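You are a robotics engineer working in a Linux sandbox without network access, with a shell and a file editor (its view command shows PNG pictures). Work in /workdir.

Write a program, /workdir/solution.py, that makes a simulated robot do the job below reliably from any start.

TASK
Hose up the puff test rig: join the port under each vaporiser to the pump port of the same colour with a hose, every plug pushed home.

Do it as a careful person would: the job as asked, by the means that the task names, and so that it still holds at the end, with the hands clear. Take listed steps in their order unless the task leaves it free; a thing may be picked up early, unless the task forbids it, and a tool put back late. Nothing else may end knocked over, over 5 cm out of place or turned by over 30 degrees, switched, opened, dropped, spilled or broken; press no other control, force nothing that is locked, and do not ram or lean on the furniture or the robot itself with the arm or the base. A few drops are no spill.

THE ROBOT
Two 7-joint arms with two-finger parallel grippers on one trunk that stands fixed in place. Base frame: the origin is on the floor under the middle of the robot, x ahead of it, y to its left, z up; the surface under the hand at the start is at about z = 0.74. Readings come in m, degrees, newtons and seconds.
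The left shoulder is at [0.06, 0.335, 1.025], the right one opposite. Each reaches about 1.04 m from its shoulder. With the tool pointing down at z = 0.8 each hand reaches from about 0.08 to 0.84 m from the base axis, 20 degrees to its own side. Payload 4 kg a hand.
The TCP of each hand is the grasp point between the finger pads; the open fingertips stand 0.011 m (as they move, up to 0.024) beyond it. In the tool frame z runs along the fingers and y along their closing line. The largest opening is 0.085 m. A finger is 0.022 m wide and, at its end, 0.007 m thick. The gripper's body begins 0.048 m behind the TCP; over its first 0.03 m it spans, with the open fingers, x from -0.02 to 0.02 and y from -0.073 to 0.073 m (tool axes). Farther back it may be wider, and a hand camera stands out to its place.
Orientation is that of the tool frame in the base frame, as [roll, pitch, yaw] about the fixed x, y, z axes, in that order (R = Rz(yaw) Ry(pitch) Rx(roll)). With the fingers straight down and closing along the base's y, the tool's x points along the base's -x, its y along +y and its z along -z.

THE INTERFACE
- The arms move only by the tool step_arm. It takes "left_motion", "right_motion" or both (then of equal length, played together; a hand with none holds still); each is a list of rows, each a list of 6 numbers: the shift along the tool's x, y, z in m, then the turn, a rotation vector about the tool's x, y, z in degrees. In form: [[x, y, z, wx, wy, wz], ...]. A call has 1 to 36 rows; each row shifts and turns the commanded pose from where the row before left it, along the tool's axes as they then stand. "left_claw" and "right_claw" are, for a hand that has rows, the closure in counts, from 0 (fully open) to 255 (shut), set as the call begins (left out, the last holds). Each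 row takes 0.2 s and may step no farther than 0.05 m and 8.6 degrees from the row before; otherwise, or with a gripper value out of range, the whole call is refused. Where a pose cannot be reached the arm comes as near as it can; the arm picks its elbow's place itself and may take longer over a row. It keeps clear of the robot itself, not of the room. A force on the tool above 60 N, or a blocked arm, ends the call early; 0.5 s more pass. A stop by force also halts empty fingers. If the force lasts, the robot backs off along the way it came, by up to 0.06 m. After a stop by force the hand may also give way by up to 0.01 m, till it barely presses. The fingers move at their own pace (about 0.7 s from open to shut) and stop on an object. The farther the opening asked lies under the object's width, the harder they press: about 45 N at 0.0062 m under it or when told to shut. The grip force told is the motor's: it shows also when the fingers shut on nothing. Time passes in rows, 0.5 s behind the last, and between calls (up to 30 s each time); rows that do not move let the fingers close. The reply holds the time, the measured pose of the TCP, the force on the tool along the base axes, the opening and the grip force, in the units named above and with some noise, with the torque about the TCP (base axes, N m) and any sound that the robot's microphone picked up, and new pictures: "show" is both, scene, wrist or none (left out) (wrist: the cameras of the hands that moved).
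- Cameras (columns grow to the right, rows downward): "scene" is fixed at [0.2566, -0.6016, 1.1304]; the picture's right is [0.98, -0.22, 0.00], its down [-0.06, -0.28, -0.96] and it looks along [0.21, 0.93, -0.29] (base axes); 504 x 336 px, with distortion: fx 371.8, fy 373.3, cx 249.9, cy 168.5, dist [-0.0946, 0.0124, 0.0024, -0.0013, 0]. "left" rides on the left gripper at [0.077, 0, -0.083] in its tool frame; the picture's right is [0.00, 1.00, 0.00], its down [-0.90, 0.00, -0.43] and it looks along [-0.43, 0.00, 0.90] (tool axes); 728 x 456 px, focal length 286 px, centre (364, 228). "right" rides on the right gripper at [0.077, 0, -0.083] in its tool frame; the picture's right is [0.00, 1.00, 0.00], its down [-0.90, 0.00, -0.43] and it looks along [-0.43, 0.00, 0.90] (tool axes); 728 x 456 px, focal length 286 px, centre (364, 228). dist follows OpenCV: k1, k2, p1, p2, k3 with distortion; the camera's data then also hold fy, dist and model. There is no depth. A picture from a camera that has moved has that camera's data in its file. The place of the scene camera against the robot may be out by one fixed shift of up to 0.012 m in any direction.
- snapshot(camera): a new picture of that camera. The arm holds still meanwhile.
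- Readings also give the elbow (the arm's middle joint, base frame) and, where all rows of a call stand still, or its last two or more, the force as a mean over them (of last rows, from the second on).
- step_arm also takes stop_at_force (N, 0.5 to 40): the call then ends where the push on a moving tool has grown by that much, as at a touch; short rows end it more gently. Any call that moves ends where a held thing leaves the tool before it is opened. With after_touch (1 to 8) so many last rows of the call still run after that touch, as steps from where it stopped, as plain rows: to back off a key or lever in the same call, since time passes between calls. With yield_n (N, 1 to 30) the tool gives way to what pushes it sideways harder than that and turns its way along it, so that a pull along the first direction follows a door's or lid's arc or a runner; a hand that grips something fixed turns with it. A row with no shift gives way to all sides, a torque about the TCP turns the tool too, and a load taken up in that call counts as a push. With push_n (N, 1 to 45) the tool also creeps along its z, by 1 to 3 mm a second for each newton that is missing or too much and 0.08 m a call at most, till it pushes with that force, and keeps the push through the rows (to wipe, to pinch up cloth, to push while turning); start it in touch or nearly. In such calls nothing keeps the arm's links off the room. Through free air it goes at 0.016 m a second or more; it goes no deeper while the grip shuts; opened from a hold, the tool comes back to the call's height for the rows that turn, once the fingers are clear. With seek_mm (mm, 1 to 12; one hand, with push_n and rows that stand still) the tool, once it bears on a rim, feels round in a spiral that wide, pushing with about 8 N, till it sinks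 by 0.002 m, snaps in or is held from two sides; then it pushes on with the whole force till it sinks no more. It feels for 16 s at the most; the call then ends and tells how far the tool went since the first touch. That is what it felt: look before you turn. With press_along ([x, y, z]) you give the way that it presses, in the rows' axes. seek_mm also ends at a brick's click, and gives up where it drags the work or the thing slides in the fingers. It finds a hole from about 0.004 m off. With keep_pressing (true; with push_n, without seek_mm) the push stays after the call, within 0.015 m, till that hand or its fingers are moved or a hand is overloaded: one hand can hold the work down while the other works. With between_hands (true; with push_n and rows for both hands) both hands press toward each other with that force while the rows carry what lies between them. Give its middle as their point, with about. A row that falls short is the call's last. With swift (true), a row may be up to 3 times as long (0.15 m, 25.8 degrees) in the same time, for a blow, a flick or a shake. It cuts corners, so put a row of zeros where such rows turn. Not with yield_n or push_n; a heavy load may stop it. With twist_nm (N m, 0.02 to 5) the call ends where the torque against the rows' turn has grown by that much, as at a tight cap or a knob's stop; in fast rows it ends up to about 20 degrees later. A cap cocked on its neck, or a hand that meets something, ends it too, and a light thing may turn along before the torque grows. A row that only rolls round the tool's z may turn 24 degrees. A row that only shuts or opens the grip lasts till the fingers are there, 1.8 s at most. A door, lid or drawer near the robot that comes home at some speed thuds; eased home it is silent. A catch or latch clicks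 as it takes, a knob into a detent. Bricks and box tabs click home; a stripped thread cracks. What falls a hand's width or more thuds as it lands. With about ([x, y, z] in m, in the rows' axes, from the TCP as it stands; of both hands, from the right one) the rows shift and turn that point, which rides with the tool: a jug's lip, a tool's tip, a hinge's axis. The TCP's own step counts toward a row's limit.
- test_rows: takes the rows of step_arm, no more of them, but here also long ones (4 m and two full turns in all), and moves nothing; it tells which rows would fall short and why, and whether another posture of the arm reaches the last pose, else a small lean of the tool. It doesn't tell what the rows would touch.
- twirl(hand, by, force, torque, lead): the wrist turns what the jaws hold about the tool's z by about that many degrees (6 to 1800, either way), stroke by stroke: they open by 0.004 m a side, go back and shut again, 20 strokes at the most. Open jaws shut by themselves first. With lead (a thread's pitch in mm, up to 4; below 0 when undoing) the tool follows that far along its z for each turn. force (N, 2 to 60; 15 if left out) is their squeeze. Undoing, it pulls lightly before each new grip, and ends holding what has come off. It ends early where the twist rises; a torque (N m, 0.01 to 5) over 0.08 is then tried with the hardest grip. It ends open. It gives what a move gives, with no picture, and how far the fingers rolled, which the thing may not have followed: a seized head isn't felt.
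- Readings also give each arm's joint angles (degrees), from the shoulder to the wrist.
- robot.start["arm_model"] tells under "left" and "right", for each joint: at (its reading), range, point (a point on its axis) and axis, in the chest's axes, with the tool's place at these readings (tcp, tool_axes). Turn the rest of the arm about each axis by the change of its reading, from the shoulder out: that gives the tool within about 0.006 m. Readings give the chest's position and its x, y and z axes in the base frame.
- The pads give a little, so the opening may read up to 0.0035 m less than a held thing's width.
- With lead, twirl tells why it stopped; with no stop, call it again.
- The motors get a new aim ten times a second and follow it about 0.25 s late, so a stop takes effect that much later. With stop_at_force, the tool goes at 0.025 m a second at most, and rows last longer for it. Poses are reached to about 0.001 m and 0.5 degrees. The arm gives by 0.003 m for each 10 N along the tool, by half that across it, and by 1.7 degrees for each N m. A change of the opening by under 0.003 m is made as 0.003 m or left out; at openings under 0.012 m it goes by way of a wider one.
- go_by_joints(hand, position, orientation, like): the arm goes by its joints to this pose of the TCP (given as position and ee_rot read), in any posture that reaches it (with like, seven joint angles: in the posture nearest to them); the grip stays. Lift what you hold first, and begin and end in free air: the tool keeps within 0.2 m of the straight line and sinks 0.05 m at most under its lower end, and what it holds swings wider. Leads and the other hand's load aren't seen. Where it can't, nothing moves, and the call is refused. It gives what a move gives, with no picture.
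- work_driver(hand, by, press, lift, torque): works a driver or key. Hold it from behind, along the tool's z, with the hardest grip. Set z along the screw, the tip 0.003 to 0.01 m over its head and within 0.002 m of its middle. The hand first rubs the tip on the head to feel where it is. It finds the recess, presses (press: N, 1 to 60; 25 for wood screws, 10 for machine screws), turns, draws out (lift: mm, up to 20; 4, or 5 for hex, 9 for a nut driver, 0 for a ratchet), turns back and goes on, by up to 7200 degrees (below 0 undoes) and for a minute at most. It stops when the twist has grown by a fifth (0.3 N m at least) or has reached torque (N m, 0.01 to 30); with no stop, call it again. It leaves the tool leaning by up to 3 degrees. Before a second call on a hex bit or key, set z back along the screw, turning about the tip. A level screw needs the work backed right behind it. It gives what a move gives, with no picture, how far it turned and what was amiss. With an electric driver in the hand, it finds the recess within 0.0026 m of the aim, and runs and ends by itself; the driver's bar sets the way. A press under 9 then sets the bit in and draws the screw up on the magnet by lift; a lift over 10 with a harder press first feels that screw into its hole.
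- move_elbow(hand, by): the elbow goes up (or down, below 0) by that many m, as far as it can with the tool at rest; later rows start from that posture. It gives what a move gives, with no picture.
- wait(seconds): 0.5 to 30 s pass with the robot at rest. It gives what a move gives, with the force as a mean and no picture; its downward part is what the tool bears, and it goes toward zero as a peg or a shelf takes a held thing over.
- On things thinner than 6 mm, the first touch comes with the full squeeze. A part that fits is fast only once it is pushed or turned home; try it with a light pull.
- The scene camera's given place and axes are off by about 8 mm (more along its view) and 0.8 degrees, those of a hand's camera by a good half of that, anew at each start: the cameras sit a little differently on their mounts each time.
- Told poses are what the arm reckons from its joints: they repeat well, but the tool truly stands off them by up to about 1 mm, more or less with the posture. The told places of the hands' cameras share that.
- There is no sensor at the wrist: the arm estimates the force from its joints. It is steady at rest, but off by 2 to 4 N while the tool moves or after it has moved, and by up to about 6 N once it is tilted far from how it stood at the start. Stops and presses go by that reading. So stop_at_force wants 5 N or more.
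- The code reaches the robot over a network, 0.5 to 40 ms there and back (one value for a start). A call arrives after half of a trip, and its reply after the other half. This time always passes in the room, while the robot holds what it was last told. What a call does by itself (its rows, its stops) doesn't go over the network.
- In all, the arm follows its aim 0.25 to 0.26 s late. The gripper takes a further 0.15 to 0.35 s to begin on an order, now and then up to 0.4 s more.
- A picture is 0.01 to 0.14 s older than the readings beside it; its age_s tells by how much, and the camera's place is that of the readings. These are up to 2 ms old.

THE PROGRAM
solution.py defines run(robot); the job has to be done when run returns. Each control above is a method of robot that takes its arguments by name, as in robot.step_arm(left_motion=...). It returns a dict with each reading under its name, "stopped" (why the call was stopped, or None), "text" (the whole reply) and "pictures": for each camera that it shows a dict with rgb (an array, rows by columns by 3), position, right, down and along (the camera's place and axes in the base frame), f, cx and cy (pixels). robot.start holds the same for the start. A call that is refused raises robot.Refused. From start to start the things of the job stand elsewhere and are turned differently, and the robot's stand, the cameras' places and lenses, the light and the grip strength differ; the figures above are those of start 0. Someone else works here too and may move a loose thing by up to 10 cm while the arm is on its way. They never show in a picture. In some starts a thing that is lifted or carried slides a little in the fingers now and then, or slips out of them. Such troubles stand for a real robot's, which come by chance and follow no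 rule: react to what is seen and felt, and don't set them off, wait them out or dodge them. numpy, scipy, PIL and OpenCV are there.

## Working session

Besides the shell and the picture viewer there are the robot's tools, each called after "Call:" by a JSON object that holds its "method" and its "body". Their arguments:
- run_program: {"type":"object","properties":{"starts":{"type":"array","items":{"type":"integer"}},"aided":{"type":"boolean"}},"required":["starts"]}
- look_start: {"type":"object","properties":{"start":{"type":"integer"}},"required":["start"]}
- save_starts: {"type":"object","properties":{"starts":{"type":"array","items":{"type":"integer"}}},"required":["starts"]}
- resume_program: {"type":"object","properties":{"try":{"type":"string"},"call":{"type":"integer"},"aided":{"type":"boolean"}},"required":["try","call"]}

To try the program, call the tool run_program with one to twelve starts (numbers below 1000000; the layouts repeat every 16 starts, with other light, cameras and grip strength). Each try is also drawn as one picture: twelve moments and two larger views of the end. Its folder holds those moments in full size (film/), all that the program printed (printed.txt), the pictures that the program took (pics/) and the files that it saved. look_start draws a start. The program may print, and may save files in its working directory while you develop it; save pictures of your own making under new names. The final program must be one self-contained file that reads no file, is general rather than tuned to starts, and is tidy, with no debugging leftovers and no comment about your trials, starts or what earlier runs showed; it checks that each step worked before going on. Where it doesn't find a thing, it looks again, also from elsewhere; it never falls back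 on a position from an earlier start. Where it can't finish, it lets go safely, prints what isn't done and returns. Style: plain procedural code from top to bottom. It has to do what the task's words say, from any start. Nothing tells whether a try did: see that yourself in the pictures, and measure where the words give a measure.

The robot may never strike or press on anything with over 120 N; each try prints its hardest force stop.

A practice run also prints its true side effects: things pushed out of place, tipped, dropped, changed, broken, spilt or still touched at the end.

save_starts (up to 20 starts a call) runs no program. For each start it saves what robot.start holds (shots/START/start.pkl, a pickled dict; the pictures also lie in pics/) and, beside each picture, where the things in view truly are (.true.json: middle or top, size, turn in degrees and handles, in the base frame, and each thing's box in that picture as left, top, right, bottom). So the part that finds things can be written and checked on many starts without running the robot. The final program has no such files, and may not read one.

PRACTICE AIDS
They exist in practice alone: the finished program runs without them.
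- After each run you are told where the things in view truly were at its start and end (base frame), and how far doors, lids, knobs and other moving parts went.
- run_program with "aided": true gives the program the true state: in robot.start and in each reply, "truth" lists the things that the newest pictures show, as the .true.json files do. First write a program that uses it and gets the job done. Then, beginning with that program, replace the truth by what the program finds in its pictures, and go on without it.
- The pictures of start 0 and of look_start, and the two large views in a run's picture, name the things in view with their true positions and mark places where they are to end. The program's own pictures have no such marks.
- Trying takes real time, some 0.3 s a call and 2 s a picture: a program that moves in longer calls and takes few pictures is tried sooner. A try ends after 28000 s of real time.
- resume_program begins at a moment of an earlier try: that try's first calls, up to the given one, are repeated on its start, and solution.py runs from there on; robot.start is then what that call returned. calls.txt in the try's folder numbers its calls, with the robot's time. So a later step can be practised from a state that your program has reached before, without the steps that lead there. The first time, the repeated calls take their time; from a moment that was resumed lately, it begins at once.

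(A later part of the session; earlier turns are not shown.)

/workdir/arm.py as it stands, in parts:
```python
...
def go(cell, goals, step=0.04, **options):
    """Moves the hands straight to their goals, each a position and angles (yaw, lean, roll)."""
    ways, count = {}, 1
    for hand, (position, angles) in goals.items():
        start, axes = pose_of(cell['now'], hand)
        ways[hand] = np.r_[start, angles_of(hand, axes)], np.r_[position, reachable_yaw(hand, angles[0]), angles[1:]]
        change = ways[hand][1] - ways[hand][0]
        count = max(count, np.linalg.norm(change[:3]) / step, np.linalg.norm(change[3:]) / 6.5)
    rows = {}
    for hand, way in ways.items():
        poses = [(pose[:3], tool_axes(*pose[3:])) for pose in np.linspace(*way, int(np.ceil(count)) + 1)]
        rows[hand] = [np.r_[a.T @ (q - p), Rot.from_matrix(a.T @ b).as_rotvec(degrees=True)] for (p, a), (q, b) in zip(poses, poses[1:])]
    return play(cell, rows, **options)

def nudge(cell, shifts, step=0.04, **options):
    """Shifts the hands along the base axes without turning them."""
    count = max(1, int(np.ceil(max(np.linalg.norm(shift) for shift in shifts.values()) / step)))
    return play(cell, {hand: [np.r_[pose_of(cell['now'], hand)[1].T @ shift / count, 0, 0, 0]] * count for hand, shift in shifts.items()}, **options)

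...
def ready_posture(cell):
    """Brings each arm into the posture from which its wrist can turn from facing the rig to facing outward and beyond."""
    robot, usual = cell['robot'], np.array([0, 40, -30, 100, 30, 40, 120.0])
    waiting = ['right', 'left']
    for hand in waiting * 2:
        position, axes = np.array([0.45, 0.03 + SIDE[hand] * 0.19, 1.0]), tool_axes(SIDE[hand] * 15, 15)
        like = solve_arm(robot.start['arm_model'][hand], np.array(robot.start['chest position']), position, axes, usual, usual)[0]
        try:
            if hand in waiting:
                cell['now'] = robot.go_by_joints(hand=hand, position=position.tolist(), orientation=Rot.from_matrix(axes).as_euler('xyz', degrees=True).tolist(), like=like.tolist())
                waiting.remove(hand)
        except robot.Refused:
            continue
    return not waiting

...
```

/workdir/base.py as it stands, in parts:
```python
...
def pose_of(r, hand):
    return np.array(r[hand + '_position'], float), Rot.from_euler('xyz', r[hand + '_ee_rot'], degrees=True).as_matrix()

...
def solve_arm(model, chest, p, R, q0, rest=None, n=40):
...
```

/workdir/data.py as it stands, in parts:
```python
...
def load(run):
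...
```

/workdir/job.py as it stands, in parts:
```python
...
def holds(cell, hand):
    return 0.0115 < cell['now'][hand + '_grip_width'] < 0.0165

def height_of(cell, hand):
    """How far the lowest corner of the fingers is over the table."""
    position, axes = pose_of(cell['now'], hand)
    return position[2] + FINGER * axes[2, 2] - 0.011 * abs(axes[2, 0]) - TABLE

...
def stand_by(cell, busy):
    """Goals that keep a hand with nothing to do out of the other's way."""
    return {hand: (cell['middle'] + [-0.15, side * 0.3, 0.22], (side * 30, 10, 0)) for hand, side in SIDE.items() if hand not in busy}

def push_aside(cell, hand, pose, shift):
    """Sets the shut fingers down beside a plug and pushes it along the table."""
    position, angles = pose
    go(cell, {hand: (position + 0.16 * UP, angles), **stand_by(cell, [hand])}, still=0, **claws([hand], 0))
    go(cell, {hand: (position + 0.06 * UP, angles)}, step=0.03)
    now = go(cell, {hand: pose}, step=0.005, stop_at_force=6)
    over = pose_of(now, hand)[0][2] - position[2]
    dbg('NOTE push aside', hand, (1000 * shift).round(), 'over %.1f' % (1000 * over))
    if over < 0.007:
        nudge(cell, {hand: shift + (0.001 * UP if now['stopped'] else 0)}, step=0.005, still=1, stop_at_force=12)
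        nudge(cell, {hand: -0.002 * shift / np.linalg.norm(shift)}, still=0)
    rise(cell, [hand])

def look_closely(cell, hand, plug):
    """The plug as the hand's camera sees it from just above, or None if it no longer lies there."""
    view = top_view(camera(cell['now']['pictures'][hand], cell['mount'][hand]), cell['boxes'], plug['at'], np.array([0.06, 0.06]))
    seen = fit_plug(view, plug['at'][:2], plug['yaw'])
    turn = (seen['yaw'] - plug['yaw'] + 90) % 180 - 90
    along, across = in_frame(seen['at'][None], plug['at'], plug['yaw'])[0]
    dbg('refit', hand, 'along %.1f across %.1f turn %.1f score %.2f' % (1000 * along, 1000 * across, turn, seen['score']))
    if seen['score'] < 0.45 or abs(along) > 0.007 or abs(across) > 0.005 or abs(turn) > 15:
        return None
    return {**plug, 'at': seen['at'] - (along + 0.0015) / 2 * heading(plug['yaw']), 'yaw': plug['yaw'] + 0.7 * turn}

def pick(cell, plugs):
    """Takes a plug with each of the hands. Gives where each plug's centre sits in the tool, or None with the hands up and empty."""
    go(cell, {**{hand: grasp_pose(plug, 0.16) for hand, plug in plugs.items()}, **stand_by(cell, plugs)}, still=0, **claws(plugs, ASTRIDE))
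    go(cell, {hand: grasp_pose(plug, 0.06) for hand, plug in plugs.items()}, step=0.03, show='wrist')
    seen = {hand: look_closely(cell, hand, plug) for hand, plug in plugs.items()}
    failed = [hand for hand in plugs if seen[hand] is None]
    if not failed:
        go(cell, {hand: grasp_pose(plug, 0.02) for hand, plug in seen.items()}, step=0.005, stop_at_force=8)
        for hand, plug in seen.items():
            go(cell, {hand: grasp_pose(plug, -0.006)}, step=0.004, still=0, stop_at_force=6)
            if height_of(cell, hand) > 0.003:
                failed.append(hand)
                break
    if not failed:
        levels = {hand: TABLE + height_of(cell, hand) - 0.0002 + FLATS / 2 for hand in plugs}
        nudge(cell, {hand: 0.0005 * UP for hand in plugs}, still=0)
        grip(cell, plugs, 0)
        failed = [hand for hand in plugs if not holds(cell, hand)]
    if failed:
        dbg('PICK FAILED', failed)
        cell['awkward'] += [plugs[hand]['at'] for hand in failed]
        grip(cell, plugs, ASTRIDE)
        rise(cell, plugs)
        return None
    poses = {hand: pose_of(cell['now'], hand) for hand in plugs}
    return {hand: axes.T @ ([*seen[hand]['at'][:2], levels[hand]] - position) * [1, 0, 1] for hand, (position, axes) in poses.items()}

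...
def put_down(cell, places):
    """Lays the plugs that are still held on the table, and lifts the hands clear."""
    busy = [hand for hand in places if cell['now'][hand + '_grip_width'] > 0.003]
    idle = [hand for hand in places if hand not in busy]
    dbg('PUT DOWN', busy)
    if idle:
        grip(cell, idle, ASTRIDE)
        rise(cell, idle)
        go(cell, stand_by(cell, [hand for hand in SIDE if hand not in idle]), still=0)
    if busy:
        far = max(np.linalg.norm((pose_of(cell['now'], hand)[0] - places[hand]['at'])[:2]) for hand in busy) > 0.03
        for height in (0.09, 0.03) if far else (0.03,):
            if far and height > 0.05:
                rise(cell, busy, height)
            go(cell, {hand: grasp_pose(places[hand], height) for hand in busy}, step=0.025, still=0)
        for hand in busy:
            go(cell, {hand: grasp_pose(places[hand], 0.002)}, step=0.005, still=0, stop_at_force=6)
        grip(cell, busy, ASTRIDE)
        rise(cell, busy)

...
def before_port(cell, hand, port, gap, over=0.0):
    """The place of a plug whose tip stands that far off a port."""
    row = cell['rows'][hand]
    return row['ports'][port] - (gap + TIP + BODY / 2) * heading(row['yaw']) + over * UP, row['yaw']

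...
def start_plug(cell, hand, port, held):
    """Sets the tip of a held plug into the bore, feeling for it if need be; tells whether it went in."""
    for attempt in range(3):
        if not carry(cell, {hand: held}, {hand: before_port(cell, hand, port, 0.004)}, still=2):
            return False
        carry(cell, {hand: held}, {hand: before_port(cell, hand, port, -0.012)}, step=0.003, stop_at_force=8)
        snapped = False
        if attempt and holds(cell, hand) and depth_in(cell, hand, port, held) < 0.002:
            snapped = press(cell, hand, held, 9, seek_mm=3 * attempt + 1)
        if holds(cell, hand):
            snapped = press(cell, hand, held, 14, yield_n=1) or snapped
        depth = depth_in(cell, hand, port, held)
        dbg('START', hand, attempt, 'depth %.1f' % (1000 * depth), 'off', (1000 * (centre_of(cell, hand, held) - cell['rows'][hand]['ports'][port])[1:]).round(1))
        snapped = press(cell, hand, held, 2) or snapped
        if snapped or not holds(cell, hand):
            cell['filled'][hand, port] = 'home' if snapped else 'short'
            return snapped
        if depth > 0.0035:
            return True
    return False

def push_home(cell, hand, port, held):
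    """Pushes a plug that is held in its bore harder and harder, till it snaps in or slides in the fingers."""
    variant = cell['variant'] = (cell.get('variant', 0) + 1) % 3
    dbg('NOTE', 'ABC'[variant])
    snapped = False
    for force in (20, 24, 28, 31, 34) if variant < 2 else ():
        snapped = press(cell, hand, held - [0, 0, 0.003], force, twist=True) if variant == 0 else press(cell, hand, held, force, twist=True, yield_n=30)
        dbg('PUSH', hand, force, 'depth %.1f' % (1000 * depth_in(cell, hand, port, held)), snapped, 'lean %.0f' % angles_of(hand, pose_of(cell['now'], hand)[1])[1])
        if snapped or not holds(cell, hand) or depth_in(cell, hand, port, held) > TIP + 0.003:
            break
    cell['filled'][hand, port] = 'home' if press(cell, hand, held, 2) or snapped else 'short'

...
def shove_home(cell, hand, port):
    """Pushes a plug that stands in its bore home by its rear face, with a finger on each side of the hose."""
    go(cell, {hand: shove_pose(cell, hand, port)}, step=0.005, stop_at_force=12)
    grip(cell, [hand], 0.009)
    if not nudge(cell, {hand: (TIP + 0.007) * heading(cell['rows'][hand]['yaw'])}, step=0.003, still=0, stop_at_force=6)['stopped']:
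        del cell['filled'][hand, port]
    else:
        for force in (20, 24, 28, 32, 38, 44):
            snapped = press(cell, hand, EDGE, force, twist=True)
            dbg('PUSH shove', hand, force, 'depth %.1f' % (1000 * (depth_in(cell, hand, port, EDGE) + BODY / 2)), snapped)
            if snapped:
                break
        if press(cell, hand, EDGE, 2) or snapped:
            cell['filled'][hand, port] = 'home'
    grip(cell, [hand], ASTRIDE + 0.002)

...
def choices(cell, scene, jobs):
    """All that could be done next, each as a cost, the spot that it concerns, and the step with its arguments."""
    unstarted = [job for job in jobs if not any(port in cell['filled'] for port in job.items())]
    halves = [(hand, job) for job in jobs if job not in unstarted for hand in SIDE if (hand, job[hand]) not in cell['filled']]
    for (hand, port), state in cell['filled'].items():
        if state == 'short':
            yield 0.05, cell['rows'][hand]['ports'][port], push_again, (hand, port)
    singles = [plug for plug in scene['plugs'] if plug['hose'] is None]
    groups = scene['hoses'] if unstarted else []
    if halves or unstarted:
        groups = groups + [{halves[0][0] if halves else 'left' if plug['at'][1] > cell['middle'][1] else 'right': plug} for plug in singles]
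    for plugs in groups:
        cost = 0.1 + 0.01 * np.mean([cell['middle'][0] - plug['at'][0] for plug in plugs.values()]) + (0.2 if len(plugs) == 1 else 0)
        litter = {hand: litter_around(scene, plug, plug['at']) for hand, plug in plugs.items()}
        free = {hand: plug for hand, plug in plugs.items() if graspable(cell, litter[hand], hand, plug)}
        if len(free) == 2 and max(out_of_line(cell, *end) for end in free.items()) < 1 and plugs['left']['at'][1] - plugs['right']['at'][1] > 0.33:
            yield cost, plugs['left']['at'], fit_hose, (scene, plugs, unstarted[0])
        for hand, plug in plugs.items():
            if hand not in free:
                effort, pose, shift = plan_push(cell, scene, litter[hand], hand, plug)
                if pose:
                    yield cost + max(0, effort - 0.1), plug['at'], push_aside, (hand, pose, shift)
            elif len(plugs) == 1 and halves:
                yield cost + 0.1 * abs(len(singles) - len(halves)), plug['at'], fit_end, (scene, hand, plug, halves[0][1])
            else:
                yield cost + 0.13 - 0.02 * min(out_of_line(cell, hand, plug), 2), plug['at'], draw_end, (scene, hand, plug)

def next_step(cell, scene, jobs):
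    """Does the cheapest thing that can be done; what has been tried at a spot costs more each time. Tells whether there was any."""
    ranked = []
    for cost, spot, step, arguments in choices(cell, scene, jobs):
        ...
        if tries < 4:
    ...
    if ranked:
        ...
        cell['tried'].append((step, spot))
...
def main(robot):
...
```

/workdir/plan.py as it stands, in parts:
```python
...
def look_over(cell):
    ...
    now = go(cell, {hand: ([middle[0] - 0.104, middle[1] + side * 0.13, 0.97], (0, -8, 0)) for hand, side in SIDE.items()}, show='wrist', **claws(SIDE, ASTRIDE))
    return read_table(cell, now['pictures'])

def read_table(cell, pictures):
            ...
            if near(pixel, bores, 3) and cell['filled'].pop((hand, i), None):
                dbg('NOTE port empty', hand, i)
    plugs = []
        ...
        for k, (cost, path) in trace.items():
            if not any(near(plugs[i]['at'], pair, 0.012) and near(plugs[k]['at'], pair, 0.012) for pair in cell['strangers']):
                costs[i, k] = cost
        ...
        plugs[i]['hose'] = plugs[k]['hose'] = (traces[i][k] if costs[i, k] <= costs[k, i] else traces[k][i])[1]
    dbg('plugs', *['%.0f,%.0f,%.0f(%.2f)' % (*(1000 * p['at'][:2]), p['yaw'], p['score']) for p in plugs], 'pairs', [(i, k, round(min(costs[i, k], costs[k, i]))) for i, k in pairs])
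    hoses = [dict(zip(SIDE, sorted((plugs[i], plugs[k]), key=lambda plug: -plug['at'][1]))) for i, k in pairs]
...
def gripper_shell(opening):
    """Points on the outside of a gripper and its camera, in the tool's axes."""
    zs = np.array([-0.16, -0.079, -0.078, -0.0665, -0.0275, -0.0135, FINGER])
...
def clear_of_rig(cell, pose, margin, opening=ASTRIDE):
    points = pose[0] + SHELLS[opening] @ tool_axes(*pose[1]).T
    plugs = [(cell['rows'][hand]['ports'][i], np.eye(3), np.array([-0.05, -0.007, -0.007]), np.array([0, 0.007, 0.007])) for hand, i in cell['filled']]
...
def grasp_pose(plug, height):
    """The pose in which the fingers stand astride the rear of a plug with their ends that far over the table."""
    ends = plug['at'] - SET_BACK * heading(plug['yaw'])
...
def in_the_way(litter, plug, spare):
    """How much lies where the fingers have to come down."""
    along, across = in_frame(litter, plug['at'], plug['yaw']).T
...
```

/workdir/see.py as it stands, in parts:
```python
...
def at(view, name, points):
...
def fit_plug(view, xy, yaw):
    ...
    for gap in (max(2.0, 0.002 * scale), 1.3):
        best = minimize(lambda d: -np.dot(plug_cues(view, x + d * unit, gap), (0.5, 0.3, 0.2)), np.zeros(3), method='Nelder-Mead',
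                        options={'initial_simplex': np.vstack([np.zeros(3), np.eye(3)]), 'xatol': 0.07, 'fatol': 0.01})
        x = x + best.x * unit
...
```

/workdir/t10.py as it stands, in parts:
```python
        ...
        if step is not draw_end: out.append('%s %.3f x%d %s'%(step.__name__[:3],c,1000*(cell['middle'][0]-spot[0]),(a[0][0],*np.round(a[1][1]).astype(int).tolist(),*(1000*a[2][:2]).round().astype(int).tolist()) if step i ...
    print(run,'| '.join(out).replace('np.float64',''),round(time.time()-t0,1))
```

```bash
cd /workdir && mkdir -p old && cp base.py rig.py see.py arm.py plan.py job.py solution.py old/ && cat > sol.py <<'E'
"""Hoses up the puff test rig: joins each vaporiser's port to the pump port of the same colour.

The hand cameras find the ports and the loose hoses. Each hose is taken by its two plugs, one in each hand,
and both are set into their bores and pushed till they snap. Lengths are in m, angles in degrees, forces in N.
"""
from itertools import product

import cv2
import numpy as np
from scipy.ndimage import map_coordinates
from scipy.optimize import least_squares, linear_sum_assignment, minimize
from scipy.spatial.transform import Rotation as Rot

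TABLE = 0.74
PORT_HEIGHT, PORT_PITCH = 0.045, 0.036
BODY, TIP, FERRULE = 0.024, 0.012, 0.009        # lengths of a plug's parts
FLATS, CORNERS = 0.013, 0.015                   # widths of its hexagonal body
HOSE = 0.40                                     # length of a hose between its plugs
SPAN = 0.438                                    # from plug centre to plug centre when it is taut
FINGER = 0.0235                                 # how far the ends of nearly shut fingers stand beyond the TCP
ASTRIDE = 0.0205                                # opening in which the fingers pass over a plug
LEAN = 20.0                                     # how far the fingers point toward the tip of a held plug
SET_BACK = 0.0045                               # how far behind its centre a plug is held
PIXEL = 0.001                                   # size of a pixel in the maps of the table
SIDE = {'left': 1, 'right': -1}
OTHER = {'left': 'right', 'right': 'left'}
AHEAD, UP = np.array([1.0, 0.0, 0.0]), np.array([0.0, 0.0, 1.0])
DOWN = np.diag([-1.0, 1.0, -1.0])
EDGE = np.array([-0.011, 0, FINGER - 0.008])    # the point of the fingers' front edge that shoves a plug


# Geometry

def heading(yaw):
    yaw = np.radians(yaw)
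    return np.stack([np.cos(yaw), np.sin(yaw), np.zeros_like(yaw)], -1)


def angle_gap(a, b):
    return np.abs((a - b + 180) % 360 - 180)


def near(point, others, reach):
    return any(np.linalg.norm((point - other)[:2]) < reach for other in others)


def in_frame(points, origin, yaw):
    """Points as level distances along and across a heading."""
    return (points[:, :2] - origin[:2]) @ np.array([heading(yaw)[:2], heading(yaw + 90)[:2]]).T


def tool_axes(yaw=0.0, lean=0.0, roll=0.0):
    """Axes of a tool that points down and, by the lean, toward the heading yaw."""
    return Rot.from_euler('ZXY', [yaw, roll, -lean], degrees=True).as_matrix() @ DOWN


def reachable_yaw(hand, yaw):
    """The same yaw, counted on past a half turn the way that this hand's wrist can go."""
    return SIDE[hand] * ((SIDE[hand] * yaw + 45) % 360 - 45)


def angles_of(hand, axes):
    yaw, roll, pitch = Rot.from_matrix(axes @ DOWN).as_euler('ZXY', degrees=True)
    return np.array([reachable_yaw(hand, yaw), -pitch, roll])


def pose_of(cell, hand):
    return np.array(cell['now'][hand + '_position']), Rot.from_euler('xyz', cell['now'][hand + '_ee_rot'], degrees=True).as_matrix()


def height_of(cell, hand):
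    """How far the lowest corner of the fingers is over the table."""
    position, axes = pose_of(cell, hand)
    return position[2] + FINGER * axes[2, 2] - 0.011 * abs(axes[2, 0]) - TABLE


# Moving

def play(cell, rows, still=2, show='none', **options):
    """Plays each hand's rows and some that stand still, in as many calls as it takes."""
    rows = {hand: [[float(v) for v in row] for row in motion] + [[0.0] * 6] * still for hand, motion in rows.items()}
    count = len(next(iter(rows.values())))
    for first in range(0, count, 36):
        motions = {hand + '_motion': motion[first:first + 36] for hand, motion in rows.items()}
        cell['now'] = cell['robot'].step_arm(show=show if first + 36 >= count else 'none', **motions, **options)
        if cell['now']['stopped']:
            break
    return cell['now']


def go(cell, goals, step=0.04, **options):
    """Moves the hands straight to their goals, each a position and angles (yaw, lean, roll)."""
    ways, count = {}, 1
    for hand, (position, angles) in goals.items():
        start, axes = pose_of(cell, hand)
        ways[hand] = np.r_[start, angles_of(hand, axes)], np.r_[position, reachable_yaw(hand, angles[0]), angles[1:]]
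        change = ways[hand][1] - ways[hand][0]
        count = max(count, np.linalg.norm(change[:3]) / step, np.linalg.norm(change[3:]) / 6.5)
    rows = {}
    for hand, way in ways.items():
        poses = [(pose[:3], tool_axes(*pose[3:])) for pose in np.linspace(*way, int(np.ceil(count)) + 1)]
        rows[hand] = [np.r_[a.T @ (q - p), Rot.from_matrix(a.T @ b).as_rotvec(degrees=True)] for (p, a), (q, b) in zip(poses, poses[1:])]
    return play(cell, rows, **options)


def nudge(cell, shifts, step=0.04, **options):
    """Shifts the hands along the base axes without turning them."""
    count = max(1, int(np.ceil(max(np.linalg.norm(shift) for shift in shifts.values()) / step)))
    return play(cell, {hand: [np.r_[pose_of(cell, hand)[1].T @ shift / count, 0, 0, 0]] * count for hand, shift in shifts.items()}, **options)


def claws(hands, opening):
    return {hand + '_claw': int(round(np.interp(opening, [0, 0.0257, 0.085], [255, 180, 0]))) for hand in hands}


def grip(cell, hands, opening):
    play(cell, {hand: [] for hand in hands}, still=5, **claws(hands, opening))


def rise(cell, hands, height=0.16):
    nudge(cell, {hand: UP * max(0.001, height - height_of(cell, hand)) for hand in hands}, step=0.03, still=0)


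def stand_by(cell, busy, apart=0.3):
    """Goals that keep a hand with nothing to do out of the other's way."""
    return {hand: (cell['middle'] + [-0.15, side * apart, 0.22], (side * 30, 10, 0)) for hand, side in SIDE.items() if hand not in busy}


def joint_angles_for(robot, hand, position, axes):
    """Joint angles that put the tool at a pose with the elbow up and the wrist free to turn outward."""
    model, usual = robot.start['arm_model'][hand], np.array([0, 40, -30, 100, 30, 40, 120.0])
    angles = usual.copy()
    for _ in range(40):
        turned, shifted, points, shafts = np.eye(3), np.array(robot.start['chest position'], float), [], []
        for zero, point, axis, angle in zip(model['at'], model['point'], model['axis'], angles):
            points.append(turned @ point + shifted)
            shafts.append(turned @ axis)
            turn = Rot.from_rotvec((angle - zero) * np.array(axis), degrees=True).as_matrix()
            turned, shifted = turned @ turn, turned @ (point - turn @ point) + shifted
        tcp = turned @ model['tcp'] + shifted
        miss = np.r_[position - tcp, 0.3 * Rot.from_matrix(axes @ np.array(model['tool_axes']) @ turned.T).as_rotvec()]
        slopes = np.vstack([np.cross(shafts, tcp - np.array(points)).T, 0.3 * np.array(shafts).T])
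        inverse = slopes.T @ np.linalg.inv(slopes @ slopes.T + 1e-4 * np.eye(6))
        change = inverse @ miss + (np.eye(7) - inverse @ slopes)[:, 2] * 0.3 * np.radians(usual[2] - angles[2])
        angles += np.degrees(change) / max(1, np.abs(change).max() / 0.3)
    return angles


def ready_posture(cell):
    """Brings both arms into their working posture; one that the other is in the way of goes second."""
    robot, waiting = cell['robot'], ['right', 'left']
    for hand in waiting * 2:
        position, axes = np.array([0.45, 0.03 + SIDE[hand] * 0.19, 1.0]), tool_axes(SIDE[hand] * 15, 15)
        if hand in waiting:
            try:
                cell['now'] = robot.go_by_joints(hand=hand, position=position.tolist(), like=joint_angles_for(robot, hand, position, axes).tolist(),
                                                 orientation=Rot.from_matrix(axes).as_euler('xyz', degrees=True).tolist())
            except robot.Refused:
                continue
            if not cell['now']['stopped']:
                waiting.remove(hand)
    return not waiting


# Pictures

def camera(picture, mount=np.zeros(6)):
    """A picture with its camera's place, corrected by how the camera is turned and shifted on its mount."""
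    axes = np.array([picture['right'], picture['down'], picture['along']], float).T
    return {'rgb': picture['rgb'], 'at': picture['position'] + axes @ mount[3:], 'axes': axes @ Rot.from_rotvec(mount[:3]).as_matrix(),
            'f': picture['f'], 'centre': np.array([picture['cx'], picture['cy']]) - 0.5}


def hand_camera(cell, hand):
    return camera(cell['now']['pictures'][hand], cell['mount'][hand])


def project(cam, points):
    local = (np.asarray(points) - cam['at']) @ cam['axes']
    return cam['centre'] + cam['f'] * local[..., :2] / np.maximum(local[..., 2:], 1e-3)


def on_level(cam, pixel, z):
    ray = cam['axes'] @ [*((pixel - cam['centre']) / cam['f']), 1]
    return cam['at'] + ray * (z - cam['at'][2]) / min(ray[2], -1e-3)


def sample(image, pixels):
    return map_coordinates(image, [pixels[..., 1].ravel(), pixels[..., 0].ravel()], order=1, mode='nearest').reshape(pixels.shape[:-1])


def map_value(view, name, points):
    return sample(view[name], (points[..., :2] - view['origin']) / PIXEL)


# Finding the rig

def find_ports(cam):
    """The empty ports in a picture: coloured discs with a dark bore."""
    hsv = cv2.cvtColor(cv2.GaussianBlur(cam['rgb'].astype(np.float32) / 255, (0, 0), 0.7), cv2.COLOR_RGB2HSV)
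    chroma = hsv[..., 1] * hsv[..., 2]
    ports = []
    for least in (0.4, 0.52, 0.3):
        mask = ((hsv[..., 1] > least) & (chroma > 0.25 * least)).astype(np.uint8)
        for contour in cv2.findContours(mask, cv2.RETR_LIST, cv2.CHAIN_APPROX_NONE)[0]:
            if not 24 < len(contour) < 400:
                continue
            (u, v), (a, b), angle = cv2.fitEllipse(contour)
            if not a > max(7, 0.3 * b) or abs(cv2.contourArea(contour) / (np.pi * a * b / 4) - 1) > 0.025:
                continue
            if near(np.array([u, v]), [port['pixel'] for port in ports], a / 2):
                continue
            box = np.s_[max(0, int(v - b / 2)):int(v + b / 2) + 2, max(0, int(u - b / 2)):int(u + b / 2) + 2]
            vv, uu = np.indices(mask.shape)[(slice(None), *box)]
            c, s, _ = heading(angle)
            radius = 2 * np.hypot(((uu - u) * c + (vv - v) * s) / a, ((vv - v) * c - (uu - u) * s) / b)
            ring, bore = (radius > 0.55) & (radius < 0.85), radius < 0.22
            if not bore.any() or mask[box][ring].mean() < 0.9:
                continue
            colour = np.median(chroma[box][ring])
            if np.median(chroma[box][bore]) > 0.7 * colour or np.median(hsv[box][..., 2][bore]) > np.median(hsv[box][..., 2][ring]):
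                continue
            weight = np.clip((0.85 * colour - chroma[box]) / (0.5 * colour), 0, 1) * (radius < 0.55)
            pixel = np.array([(weight * uu).sum(), (weight * vv).sum()]) / weight.sum()
            hue = np.degrees(np.angle(np.exp(1j * np.radians(hsv[box][..., 0][ring])).mean())) % 360
            ports.append({'pixel': pixel, 'hue': hue, 'at': on_level(cam, pixel, TABLE + PORT_HEIGHT)})
    return ports


def find_rows(cam):
    """Rows of five evenly spaced ports of five colours."""
    ports = find_ports(cam)
    spots = np.array([port['at'] for port in ports])
    rows = []
    for first, last in product(spots, spots):
        step = (last - first) / 4
        if step[1] > 0 and abs(np.linalg.norm(step) / PORT_PITCH - 1) < 0.2:
            gaps = np.linalg.norm(first + np.arange(5)[:, None, None] * step - spots, axis=2)
            hues = np.array([ports[i]['hue'] for i in gaps.argmin(1)])
            if gaps.min(1).max() < 0.005 and np.sort(angle_gap(hues[:, None], hues), 1)[:, 1].min() > 20:
                rows.append({'ports': spots[gaps.argmin(1)], 'hues': hues})
    return rows


def row_ports(x, y, z, yaw, pitch):
    return [x, y, z] + np.outer(np.arange(5) - 2, heading(np.degrees(yaw) + 90)) * pitch


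def fit_row(pictures, row):
    """The row's place and the camera's seat on its mount that agree best with all the pictures; None if they do not agree."""
    seen = []
    for picture in pictures:
        for port in find_ports(camera(picture)):
            i = angle_gap(row['hues'], port['hue']).argmin()
            if angle_gap(row['hues'][i], port['hue']) < 20 and np.linalg.norm(port['at'] - row['ports'][i]) < 0.05:
                seen.append((picture, i, port['pixel']))

    def misses(x):
        ports = row_ports(*x[6:])
        return np.concatenate([project(camera(picture, x[:6]), ports[i]) - pixel for picture, i, pixel in seen] + [x[:6] / 0.02])

    step = (row['ports'][4] - row['ports'][0]) / 4
    guess = np.r_[np.zeros(6), row['ports'].mean(0), np.arctan2(-step[0], step[1]), np.linalg.norm(step)]
    fit = least_squares(misses, guess, loss='soft_l1', f_scale=0.5, x_scale=0.01)
    dbg('survey', len(seen), round(np.sqrt(np.mean(fit.fun ** 2)), 2), fit.x[6:].round(4))
    if len(seen) < 12 or np.percentile(np.abs(fit.fun), 80) > 1.0:
        return None
    return {'mount': fit.x[:6], 'ports': row_ports(*fit.x[6:]), 'yaw': np.degrees(fit.x[9]), 'hues': row['hues']}


def survey_rig(cell, rows, farther):
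    """Views each row from six sides with the hand that will serve it; tells whether that fixed the ports' places."""
    sides = [(0.06, 0.09, 0, 40, 0), (0.05, 0.06, 45, 20, 0), (0.05, 0.07, 20, 5, 20),
             (0.04, 0.08, 15, -10, 0), (0.05, 0.06, -20, 15, -15), (0.045, 0.04, 5, 20, 0)]
    pictures = []
    for back, up, yaw, lean, roll in sides:
        goals = {hand: (rows[hand]['ports'][2] + [-back - farther, side * 0.03, up + farther], (side * yaw, lean, -side * roll))
                 for hand, side in SIDE.items()}
        pictures.append(go(cell, goals, show='wrist')['pictures'])
    rows = {hand: fit_row([pair[hand] for pair in pictures], rows[hand]) for hand in SIDE}
    if not all(rows.values()):
        return False
    plate, block = ((-0.003, -0.112, -0.045), (0.1, 0.112, -0.042)), ((0, -0.097, -0.045), (0.1, 0.097, 0.021))
    top = (0.013, -0.097, 0), (0.1, 0.097, 0.125)
    cell['boxes'] = [(row['ports'][2].copy(), Rot.from_euler('z', row['yaw'], degrees=True).as_matrix(), np.array(low), np.array(high))
                     for row in rows.values() for low, high in (plate, block, top)]
    cell['rows'], cell['mount'] = rows, {hand: row['mount'] for hand, row in rows.items()}
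    cell['middle'] = np.mean([row['ports'][2] for row in rows.values()], 0)
    dbg_cell(cell)
    return True


def find_rig(cell):
    """Looks from one place after another till both rows of ports are found and surveyed; each hand gets the row on its side."""
    rows = []
    for i, (x, y, lean) in enumerate([(0.46, 0.06, 35), (0.44, -0.04, 42), (0.44, 0.16, 42), (0.36, 0.06, 30), (0.48, 0.06, 45)] * 2):
        now = go(cell, {hand: ([x, y + side * 0.14, 0.94], (0, lean, 0)) for hand, side in SIDE.items()}, show='wrist', **claws(SIDE, 0.085))
        for hand in SIDE:
            for row in find_rows(camera(now['pictures'][hand])):
                if not near(row['ports'][2], [other['ports'][2] for other in rows], 0.1):
                    rows.append(row)
        if len(rows) == 2 and survey_rig(cell, dict(zip(SIDE, sorted(rows, key=lambda row: -row['ports'][2, 1]))), 0.002 * i):
            return True
        if len(rows) >= 2:
            rows = []
    return False


# Finding the hoses

def top_view(cell, cam, centre, half):
    """A picture as a map of the table: how much lighter than the table each spot is, and which spots it shows."""
    origin, level = centre[:2] - half, TABLE + 0.004
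    xs, ys = (origin[i] + np.arange(int(2 * half[i] / PIXEL)) * PIXEL for i in (0, 1))
    uv = project(cam, np.stack([*np.meshgrid(xs, ys), np.full((len(ys), len(xs)), level)], -1)).astype(np.float32)
    grey = cam['rgb'].astype(np.float32).mean(2)
    flat = cv2.remap(grey, uv[..., 0], uv[..., 1], cv2.INTER_LINEAR, borderMode=cv2.BORDER_REPLICATE)
    known = ((uv > 0) & (uv < grey.shape[::-1])).all(2).astype(np.uint8)
    for middle, axes, low, high in cell['boxes']:
        corners = middle + np.array(list(product(*zip(low, high)))) @ axes.T
        rays = corners - cam['at']
        hidden = np.vstack([corners, cam['at'] + rays * (level - cam['at'][2]) / np.minimum(rays[:, 2:], -0.02)])
        cv2.fillConvexPoly(known, cv2.convexHull(((hidden[:, :2] - origin) / PIXEL).astype(np.int32)), 0)
    usual = np.median(flat[known > 0]) if known.any() else 128.0
    small = cv2.resize(np.where(known & (flat > 0.5 * usual), flat, usual), None, fx=0.25, fy=0.25, interpolation=cv2.INTER_NEAREST)
    ground = cv2.GaussianBlur(cv2.medianBlur(small.astype(np.uint8), 15).astype(np.float32), (0, 0), 2)
    ground = cv2.resize(ground, flat.shape[::-1]) + 1
    light = np.where(known, np.maximum(cv2.GaussianBlur(flat, (0, 0), 0.8) / ground - 1, -0.1), 0).astype(np.float32)
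    smooth = cv2.GaussianBlur(cam['rgb'].astype(np.float32), (0, 0), 0.7)
    warm = (smooth[..., :2].mean(2) - smooth[..., 2]) / (smooth.mean(2) + 20)
    return {'origin': origin, 'light': light, 'ground': ground, 'known': known, 'cam': cam, 'grey': smooth.mean(2), 'warm': warm}


def plug_likeness(view, x, y, yaw, gap):
    """How well the outline, the two brass ends and the warm white body of a plug that lies there show in the picture."""
    cam, along, across = view['cam'], heading(yaw), heading(yaw + 90)
    centre = np.array([x, y, TABLE + FLATS / 2])
    section = [(-CORNERS / 2, 0), (-CORNERS / 4, FLATS / 2), (CORNERS / 4, FLATS / 2), (CORNERS / 2, 0)]
    corners = np.array([centre + s * BODY / 2 * along + t * across + z * UP for s in (-1, 1) for t, z in section])
    hull = cv2.convexHull(project(cam, corners).astype(np.float32))[:, 0].astype(float)
    sides = np.roll(hull, -1, 0) - hull
    lengths = np.linalg.norm(sides, axis=1) + 1e-9
    out = gap * (sides / lengths[:, None]) @ [[0, -1], [1, 0]]
    points = hull[:, None] + sides[:, None] * np.linspace(0.1, 0.9, 7)[:, None]
    step = sample(view['grey'], points - out[:, None]) - sample(view['grey'], points + out[:, None])
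    outline = np.tanh(step / map_value(view, 'ground', centre) / 0.3).mean(1) @ lengths / lengths.sum()
    spots = centre + np.outer([-20, -18, -16, -8, -4, 0, 4, 8, 16, 18, 20], 0.001 * along)
    spots[3:8] += UP * 0.004
    widths = np.outer([6, 6, 6, 10, 10, 10, 10, 10, 6, 6, 6], 0.001 * across)
    warm = [sample(view['warm'], project(cam, spots + k * widths)) for k in (-0.3, 0, 0.3, -1, 1)]
    warm = np.mean(warm[:3], 0) - np.mean(warm[3:], 0)
    return 0.5 * outline + 0.3 * np.tanh(np.r_[warm[:3], warm[8:]] / 0.1).mean() + 0.2 * np.tanh(warm[3:8] / 0.06).mean()


def fit_plug(view, xy, yaw):
    """The plug that fits the picture best near a first guess; its yaw points away from its hose."""
    scale = view['cam']['f'] / np.linalg.norm(view['cam']['at'] - [*xy, TABLE])
    place, unit = np.array([*xy, yaw]), np.array([0.0015, 0.0015, 5])
    for gap in (max(2.0, 0.002 * scale), 1.3):
        best = minimize(lambda change: -plug_likeness(view, *(place + change * unit), gap), np.zeros(3), method='Nelder-Mead',
                        options={'initial_simplex': np.vstack([np.zeros(3), np.eye(3)]), 'xatol': 0.07, 'fatol': 0.01})
        place = place + best.x * unit
    centre, yaw = np.array([*place[:2], TABLE + FLATS / 2]), place[2]
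    tails = np.array([(BODY / 2 + FERRULE) * heading(yaw) + np.outer(np.linspace(0.003, 0.02, 8), heading(yaw + bend)) for bend in range(-16, 17, 8)])
    ahead, behind = (map_value(view, 'light', centre + side * tails).clip(0, 0.3).mean(1).max() for side in (1, -1))
    return {'at': centre, 'yaw': (yaw + (0 if ahead > behind else 180)) % 360 - 180, 'score': -best.fun}


def find_plugs(view):
    white = cv2.resize(np.clip(view['light'] / 0.2, 0, 1), None, fx=0.5, fy=0.5, interpolation=cv2.INTER_AREA)
    yy, xx = np.mgrid[-11:12, -11:12] * 2 * PIXEL
    yaws, fits = np.arange(0, 180, 15.0), []
    for c, s, _ in heading(yaws):
        along, across = np.abs(xx * c + yy * s), np.abs(yy * c - xx * s)
        body = (along < BODY / 2) & (across < FLATS / 2)
        around = (along < BODY / 2 + 0.008) & (across < 0.013) & ((across > 0.009) | ((along > BODY / 2 + 0.003) & (across > 0.004)))
        fits.append(cv2.filter2D(white, -1, (body / body.sum() - 0.7 * around / around.sum()).astype(np.float32)))
    best, turn = np.max(fits, 0), np.argmax(fits, 0)
    peaks = np.argwhere((best > 0.5) & (best == cv2.dilate(best, np.ones((7, 7)))))
    plugs = [fit_plug(view, view['origin'] + (2 * np.array([j, i]) + 0.5) * PIXEL, yaws[turn[i, j]])
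             for i, j in sorted(peaks, key=lambda peak: -best[tuple(peak)])[:25]]
    return [plug for plug in plugs if plug['score'] > 0.5]


def plugged_in(cell, cam, plug):
    """Whether what looks like a plug on the table is one that sits in a port, or something behind the rig's face."""
    seen = on_level(cam, project(cam, plug['at']), TABLE + PORT_HEIGHT)
    seats = [cell['rows'][hand]['ports'][port] - 0.014 * AHEAD for hand, port in cell['filled']]
    return near(seen, seats, 0.016) or plug['at'][0] > cell['middle'][0] + 0.05


def ridge_map(views, divide):
    """One map of the thin light lines on the table, from each hand's view on its own side of y = divide."""
    left, right = views['left'], views['right']
    ys = left['origin'][1] + np.arange(left['light'].shape[0])[:, None] * PIXEL
    share = np.clip(0.5 + (ys - divide) / 0.02, 0.001, 0.999)
    a, b = share * left['known'], (1 - share) * right['known']
    light = ((a * left['light'] + b * right['light']) / (a + b + 1e-9)).astype(np.float32)
    ridge = cv2.GaussianBlur(light, (0, 0), 1.0) - 0.7 * cv2.GaussianBlur(light, (0, 0), 4.0)
    return {'origin': left['origin'], 'ridge': np.clip(ridge / (0.35 * np.percentile(light, 98.5) + 0.02), 0, 1.2)}


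def trace_hose(table, plug, plugs):
    """Follows the hose from a plug; gives, for each other plug that it may end at, the cost and the path."""
    step, bends, rear = 0.005, np.array([-15, -9, -4, 0, 4, 9, 15.0]), BODY / 2 + FERRULE
    spots = np.array([plug['at'] - rear * heading(plug['yaw'])])
    yaws, costs, paths = np.array([plug['yaw'] + 180]), np.zeros(1), spots[:, None]
    ends = {}
    for length in np.arange(step, 1.07 * HOSE, step):
        yaws = (yaws[:, None] + bends).ravel()
        parent = np.repeat(np.arange(len(spots)), len(bends))
        spots = spots[parent] + step * heading(yaws)
        seen = (map_value(table, 'ridge', spots) + map_value(table, 'ridge', spots - step / 2 * heading(yaws))) / 2
        costs = (costs[:, None] + (bends / 15) ** 2).ravel() + 2 * np.clip(1 - seen, 0, 1) ** 2
        order = np.argsort(costs)
        bins = np.column_stack([spots[order, :2] / 0.003, yaws[order] / 8]).round()
        keep = order[np.sort(np.unique(bins @ [1e6, 1e3, 1], return_index=True)[1])[:250]]
        spots, yaws, costs = spots[keep], yaws[keep], costs[keep]
        paths = np.concatenate([paths[parent[keep]], spots[:, None]], 1)
        for k, other in enumerate(plugs):
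            if other is not plug and length > 0.9 * HOSE:
                miss = np.linalg.norm(spots - other['at'] + rear * heading(other['yaw']), axis=1)
                total = costs + (miss / 0.003) ** 2 + (angle_gap(yaws, other['yaw']) / 12) ** 2 + ((length - HOSE) / 0.006) ** 2
                if total.min() < ends.get(k, (np.inf,))[0]:
                    ends[k] = total.min(), paths[total.argmin()]
    return ends


def pair_up(costs, free, alone=40):
    """The cheapest way to pair the plugs, as its cost and the pairs; a plug may stay alone at a price."""
    if len(free) < 2:
        return alone * len(free), []
    first, rest = free[0], free[1:]
    total, pairs = pair_up(costs, rest)
    best = total + alone, pairs
    for other in rest:
        if costs[first, other] < 2 * alone:
            total, pairs = pair_up(costs, [k for k in rest if k != other])
            best = min(best, (total + costs[first, other], pairs + [(first, other)]))
    return best


def hose_points(table, plugs):
    """The points of the table that are covered by hose."""
    points = table['origin'] + np.argwhere(table['ridge'] > 0.65)[:, ::-1] * PIXEL
    for plug, (height, width) in product(plugs, [(0.004, 0.0085), (0.009, 0.0085), (FLATS, 0.006)]):
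        shown = plug['at'] + (plug['at'] - plug['eye']) * (height - 0.004) / (plug['eye'][2] - TABLE)
        points = points[(np.abs(in_frame(points, shown, plug['yaw'])) > (0.026, width)).any(1)]
    return points


def read_table(cell, divide):
    """The loose plugs in the newest pictures, which of them share a hose, and where hoses lie. A port seen empty is noted as such."""
    views = {hand: top_view(cell, hand_camera(cell, hand), cell['middle'] - 0.16 * AHEAD, np.array([0.2, 0.42])) for hand in SIDE}
    for hand, view in views.items():
        bores = [port['pixel'] for port in find_ports(view['cam'])]
        for port, pixel in enumerate(project(view['cam'], cell['rows'][hand]['ports'])):
            if near(pixel, bores, 6):
                dbg_if((hand, port) in cell['filled'], 'NOTE port empty', hand, port)
                cell['filled'].pop((hand, port), None)
    plugs = []
    for hand, view in views.items():
        for plug in find_plugs(view):
            own_side = SIDE[hand] * (plug['at'][1] - divide) > -0.005
            if own_side and not plugged_in(cell, view['cam'], plug) and not near(plug['at'], [other['at'] for other in plugs], 0.011):
                plugs.append({**plug, 'eye': view['cam']['at'], 'hose': None})
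    table = ridge_map(views, divide)
    traces = [trace_hose(table, plug, plugs) for plug in plugs]
    costs = np.full((len(plugs), len(plugs)), np.inf)
    for i, trace in enumerate(traces):
        for k, (cost, _) in trace.items():
            if not any(near(plugs[i]['at'], pair, 0.012) and near(plugs[k]['at'], pair, 0.012) for pair in cell['strangers']):
                costs[i, k] = cost
    hoses = []
    for i, k in pair_up(np.minimum(costs, costs.T), list(range(len(plugs))))[1]:
        plugs[i]['hose'] = plugs[k]['hose'] = (traces[i][k] if costs[i, k] <= costs[k, i] else traces[k][i])[1]
        hoses.append(dict(zip(SIDE, sorted((plugs[i], plugs[k]), key=lambda plug: -plug['at'][1]))))
    dbg('plugs', *['%.0f,%.0f,%.0f(%.2f)' % (*(1000 * p['at'][:2]), p['yaw'], p['score']) for p in plugs], 'pairs', [(i, k, round(min(costs[i, k], costs[k, i]))) for i, k in pair_up(np.minimum(costs, costs.T), list(range(len(plugs))))[1]])
    return {'plugs': plugs, 'hoses': hoses, 'litter': hose_points(table, plugs)}


def look_over(cell, first):
    """Looks down on the table, from one place after another till all that is not plugged in is accounted for; gives the best look."""
    places = [(0.104, 0, 0.23, -8), (0.14, 0.055, 0.22, 0), (0.14, -0.055, 0.22, 0), (0.07, 0.02, 0.27, -14)]
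    looks = []
    for back, aside, height, lean in np.roll(places, -first, axis=0):
        x, y = cell['middle'][:2] + [-back, aside]
        go(cell, {hand: ([x, y + side * 0.13, TABLE + height], (0, lean, 0)) for hand, side in SIDE.items()}, show='wrist', **claws(SIDE, ASTRIDE))
        scene = read_table(cell, y)
        missing = abs(10 - len(cell['filled']) - len(scene['plugs'])) + abs(len(unstarted(cell)) - len(scene['hoses']))
        looks.append((missing, scene))
        if not missing:
            break
    return min(looks, key=lambda look: look[0])[1]


# Where the fingers can go

def litter_around(scene, plug, spot):
    """The points of the table near a spot that are covered by hoses and plugs, but for this plug and its hose."""
    points = scene['litter'][np.linalg.norm(scene['litter'] - spot[:2], axis=1) < 0.14]
    own = plug['at'] - np.outer(np.linspace(0, 0.035, 8), heading(plug['yaw']))
    own = own if plug['hose'] is None else np.vstack([own, plug['hose']])
    points = points[np.linalg.norm(points[:, None] - own[:, :2], axis=2).min(1) > 0.006]
    shape = np.array([(a, b) for a in np.arange(-0.021, 0.0245, 0.0015) for b in np.linspace(-1, 1, 7) * (0.007 if abs(a) < 0.0125 else 0.0035)])
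    bodies = [other['at'][:2] + in_frame(shape, np.zeros(2), -other['yaw']) for other in scene['plugs'] if other is not plug]
    return np.vstack([points, *bodies])


def gripper_shell(opening):
    """Points on the outside of a gripper and its camera, in the tool's axes."""
    zs = np.array([-0.16, -0.079, -0.078, -0.0665, -0.0275, -0.0135, FINGER])
    xs = np.array([0.048, 0.048, 0.02, 0.02, 0.019, 0.011, 0.011])
    ys = np.array([0.048, 0.048, 0.062, 0.062, 0.034, 0.008, 0.007]) + opening * np.array([0, 0, 0.1, 0.1, 0.4, 0.5, 0.5])
    rim = np.array([(a, b) for a in np.linspace(-1, 1, 5) for b in np.linspace(-1, 1, 9) if max(abs(a), abs(b)) == 1])
    rings = [(rim * (np.interp(z, zs, xs), np.interp(z, zs, ys)), z) for z in np.r_[zs, np.arange(-0.15, 0.02, 0.008)]]
    rings.append((rim * (0.025, 0.045) + (0.08, 0), -0.075))
    return np.vstack([np.column_stack([ring, np.full(len(rim), z)]) for ring, z in rings])


SHELLS = {opening: gripper_shell(opening) for opening in (0, ASTRIDE)}


def clear_of_rig(cell, pose, margin, opening):
    points = pose[0] + SHELLS[opening] @ tool_axes(*pose[1]).T
    plugs = [(cell['rows'][hand]['ports'][port], np.eye(3), np.array([-0.05, -0.007, -0.007]), np.array([0, 0.007, 0.007]))
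             for hand, port in cell['filled']]
    for centre, axes, low, high in cell['boxes'] + plugs:
        local = (points - centre) @ axes
        if ((local > low - margin) & (local < high + margin)).all(1).any():
            return False
    return True


def under_hoses(cell, point):
    """Whether a point lies where the plugged hoses run through the air."""
    ys = [cell['rows'][hand]['ports'][port, 1] for hand, port in cell['filled']]
    return bool(ys) and point[0] > cell['middle'][0] - 0.12 and min(ys) - 0.015 < point[1] < max(ys) + 0.015


def grasp_pose(plug, height):
    """The pose in which the fingers stand astride the rear of a plug with their ends that far over the table."""
    ends = plug['at'] - SET_BACK * heading(plug['yaw'])
    ends[2] = TABLE + height + 0.011 * np.sin(np.radians(LEAN))
    return ends - FINGER * tool_axes(plug['yaw'], LEAN)[:, 2], (plug['yaw'], LEAN, 0)


def in_the_way(litter, plug, spare):
    """How much lies where the fingers have to come down."""
    along, across = in_frame(litter, plug['at'], plug['yaw']).T
    return np.sum((along > -0.02 - spare) & (along < 0.006 + spare) & (np.abs(across) < 0.0155 + spare))


def graspable(cell, litter, hand, plug, spare=0.0):
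    return (-20 < SIDE[hand] * reachable_yaw(hand, plug['yaw']) < 290 and not near(plug['at'], cell['awkward'], 0.007 + spare)
            and in_the_way(litter, plug, spare) < 6 and clear_of_rig(cell, grasp_pose(plug, 0), 0.003 + 2 * spare, ASTRIDE))


def pushing_pose(cell, scene, litter, hand, plug, way):
    """The most upright pose of the shut fingers beside a plug from which they can push it that way; they stay above any hose there."""
    others = [other['at'] for other in scene['plugs'] if other is not plug]
    yaws = SIDE[hand] * np.arange((SIDE[hand] * plug['yaw'] + 20) % 90 - 20, 250, 90)
    for tilt, gap, back, yaw in product((0, 8, 16, 24), (0.005, 0.002), (0.004, 0.012), yaws):
        upright = tool_axes(yaw)
        half = upright @ (np.round(way @ upright) * [0.011, 0.007, 0])
        corner = plug['at'] - back * heading(plug['yaw']) - (CORNERS / 2 + gap + tilt * 0.00006) * way
        over_hose = (np.abs(in_frame(litter, corner - half, yaw)) < (0.013, 0.009)).all(1).any()
        corner[2] = TABLE + (0.0055 if over_hose else 0.0015)
        tipped = Rot.from_rotvec(tilt * np.cross(UP, way), degrees=True).as_matrix()
        pose = corner - tipped @ (half - FINGER * UP), angles_of(hand, tipped @ upright)
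        if not near(corner - half, others, 0.018) and clear_of_rig(cell, pose, 0.002, 0):
            return pose
    return None


def plan_push(cell, scene, litter, hand, plug):
    """The easiest push to the side that frees a plug for the fingers: its effort, the fingers' pose and their shift."""
    plans = [(np.inf, None, None)]
    for bearing in (plug['yaw'] + 90, plug['yaw'] - 90):
        way = heading(bearing)
        pose = pushing_pose(cell, scene, litter, hand, plug, way)
        along, across = in_frame(litter, plug['at'], bearing).T
        for reach in np.arange(0.008, 0.1, 0.004) if pose else []:
            moved = {**plug, 'at': plug['at'] + reach * way}
            x, y, _ = moved['at'] - cell['middle']
            on_table = x > -0.26 and abs(y) < max(0.28, abs(plug['at'][1] - cell['middle'][1]) + 0.01)
            if on_table and graspable(cell, litter[:0], hand, moved, 0.004):
                swept = np.sum((along > 0) & (along < reach + 0.007) & (np.abs(across) < 0.02))
                effort = reach + 0.1 * (swept > 20) + 0.1 * min(1, in_the_way(litter, moved, 0.004) / 20)
                plans.append((effort, pose, (reach + 0.005) * way))
    return min(plans, key=lambda plan: plan[0])


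def free_place(scene, plug, wish, yaw):
    """The place near the wished one where a plug can best be laid down and taken up again."""
    litter = litter_around(scene, plug, wish)
    places = [{'at': wish + [x, y, 0], 'yaw': yaw} for x in np.arange(-0.03, 0.051, 0.005) for y in (-0.012, 0, 0.012)]
    return min(places, key=lambda place: in_the_way(litter, place, 0.006) + 200 * np.linalg.norm(place['at'] - wish))


def free_lane(cell, scene, plugs, aside=0.0):
    """Places for the two ends of a hose that is to lie straight along the front of the table."""
    middle = np.array([cell['middle'][0] - 0.215, cell['middle'][1] + aside, TABLE + FLATS / 2])
    return {hand: free_place(scene, plugs.get(hand) or plugs[OTHER[hand]], middle + [0, side * 0.2, 0], side * 90.0) for hand, side in SIDE.items()}


# Handling the hoses; held gives for each hand where the centre of its plug sits in the tool

def holds(cell, hand):
    return FLATS - 0.0015 < cell['now'][hand + '_grip_width'] < CORNERS + 0.0015


def centre_of(cell, hand, held):
    position, axes = pose_of(cell, hand)
    return position + axes @ held[hand]


def push_aside(cell, hand, pose, shift):
    """Sets the shut fingers down beside a plug and pushes it along the table."""
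    position, angles = pose
    go(cell, {hand: (position + 0.16 * UP, angles), **stand_by(cell, [hand])}, still=0, **claws([hand], 0))
    go(cell, {hand: (position + 0.08 * UP, angles)}, step=0.03)
    touched = go(cell, {hand: pose}, step=0.005, stop_at_force=6)['stopped']
    dbg('NOTE push aside', hand, (1000 * shift).round(), 'tilt %.0f' % np.hypot(*angles[1:]), 'height %.1f' % (1000 * height_of(cell, hand)), 'over %.1f' % (1000 * (pose_of(cell, hand)[0][2] - position[2])))
    if pose_of(cell, hand)[0][2] < position[2] + 0.005:
        nudge(cell, {hand: shift + (0.001 * UP if touched else 0)}, step=0.005, still=1, stop_at_force=12)
        nudge(cell, {hand: -0.002 * shift / np.linalg.norm(shift)}, still=0)
    rise(cell, [hand])


def look_closely(cell, hand, plug):
    """The plug as the hand's camera sees it from just above, or None if it no longer lies there."""
    seen = fit_plug(top_view(cell, hand_camera(cell, hand), plug['at'], np.array([0.06, 0.06])), plug['at'][:2], plug['yaw'])
    turn = (seen['yaw'] - plug['yaw'] + 90) % 180 - 90
    along, across = in_frame(seen['at'][None], plug['at'], plug['yaw'])[0]
    dbg('refit', hand, 'along %.1f across %.1f turn %.1f score %.2f' % (1000 * along, 1000 * across, turn, seen['score']))
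    if seen['score'] < 0.45 or abs(along) > 0.007 or abs(across) > 0.005 or abs(turn) > 15:
        return None
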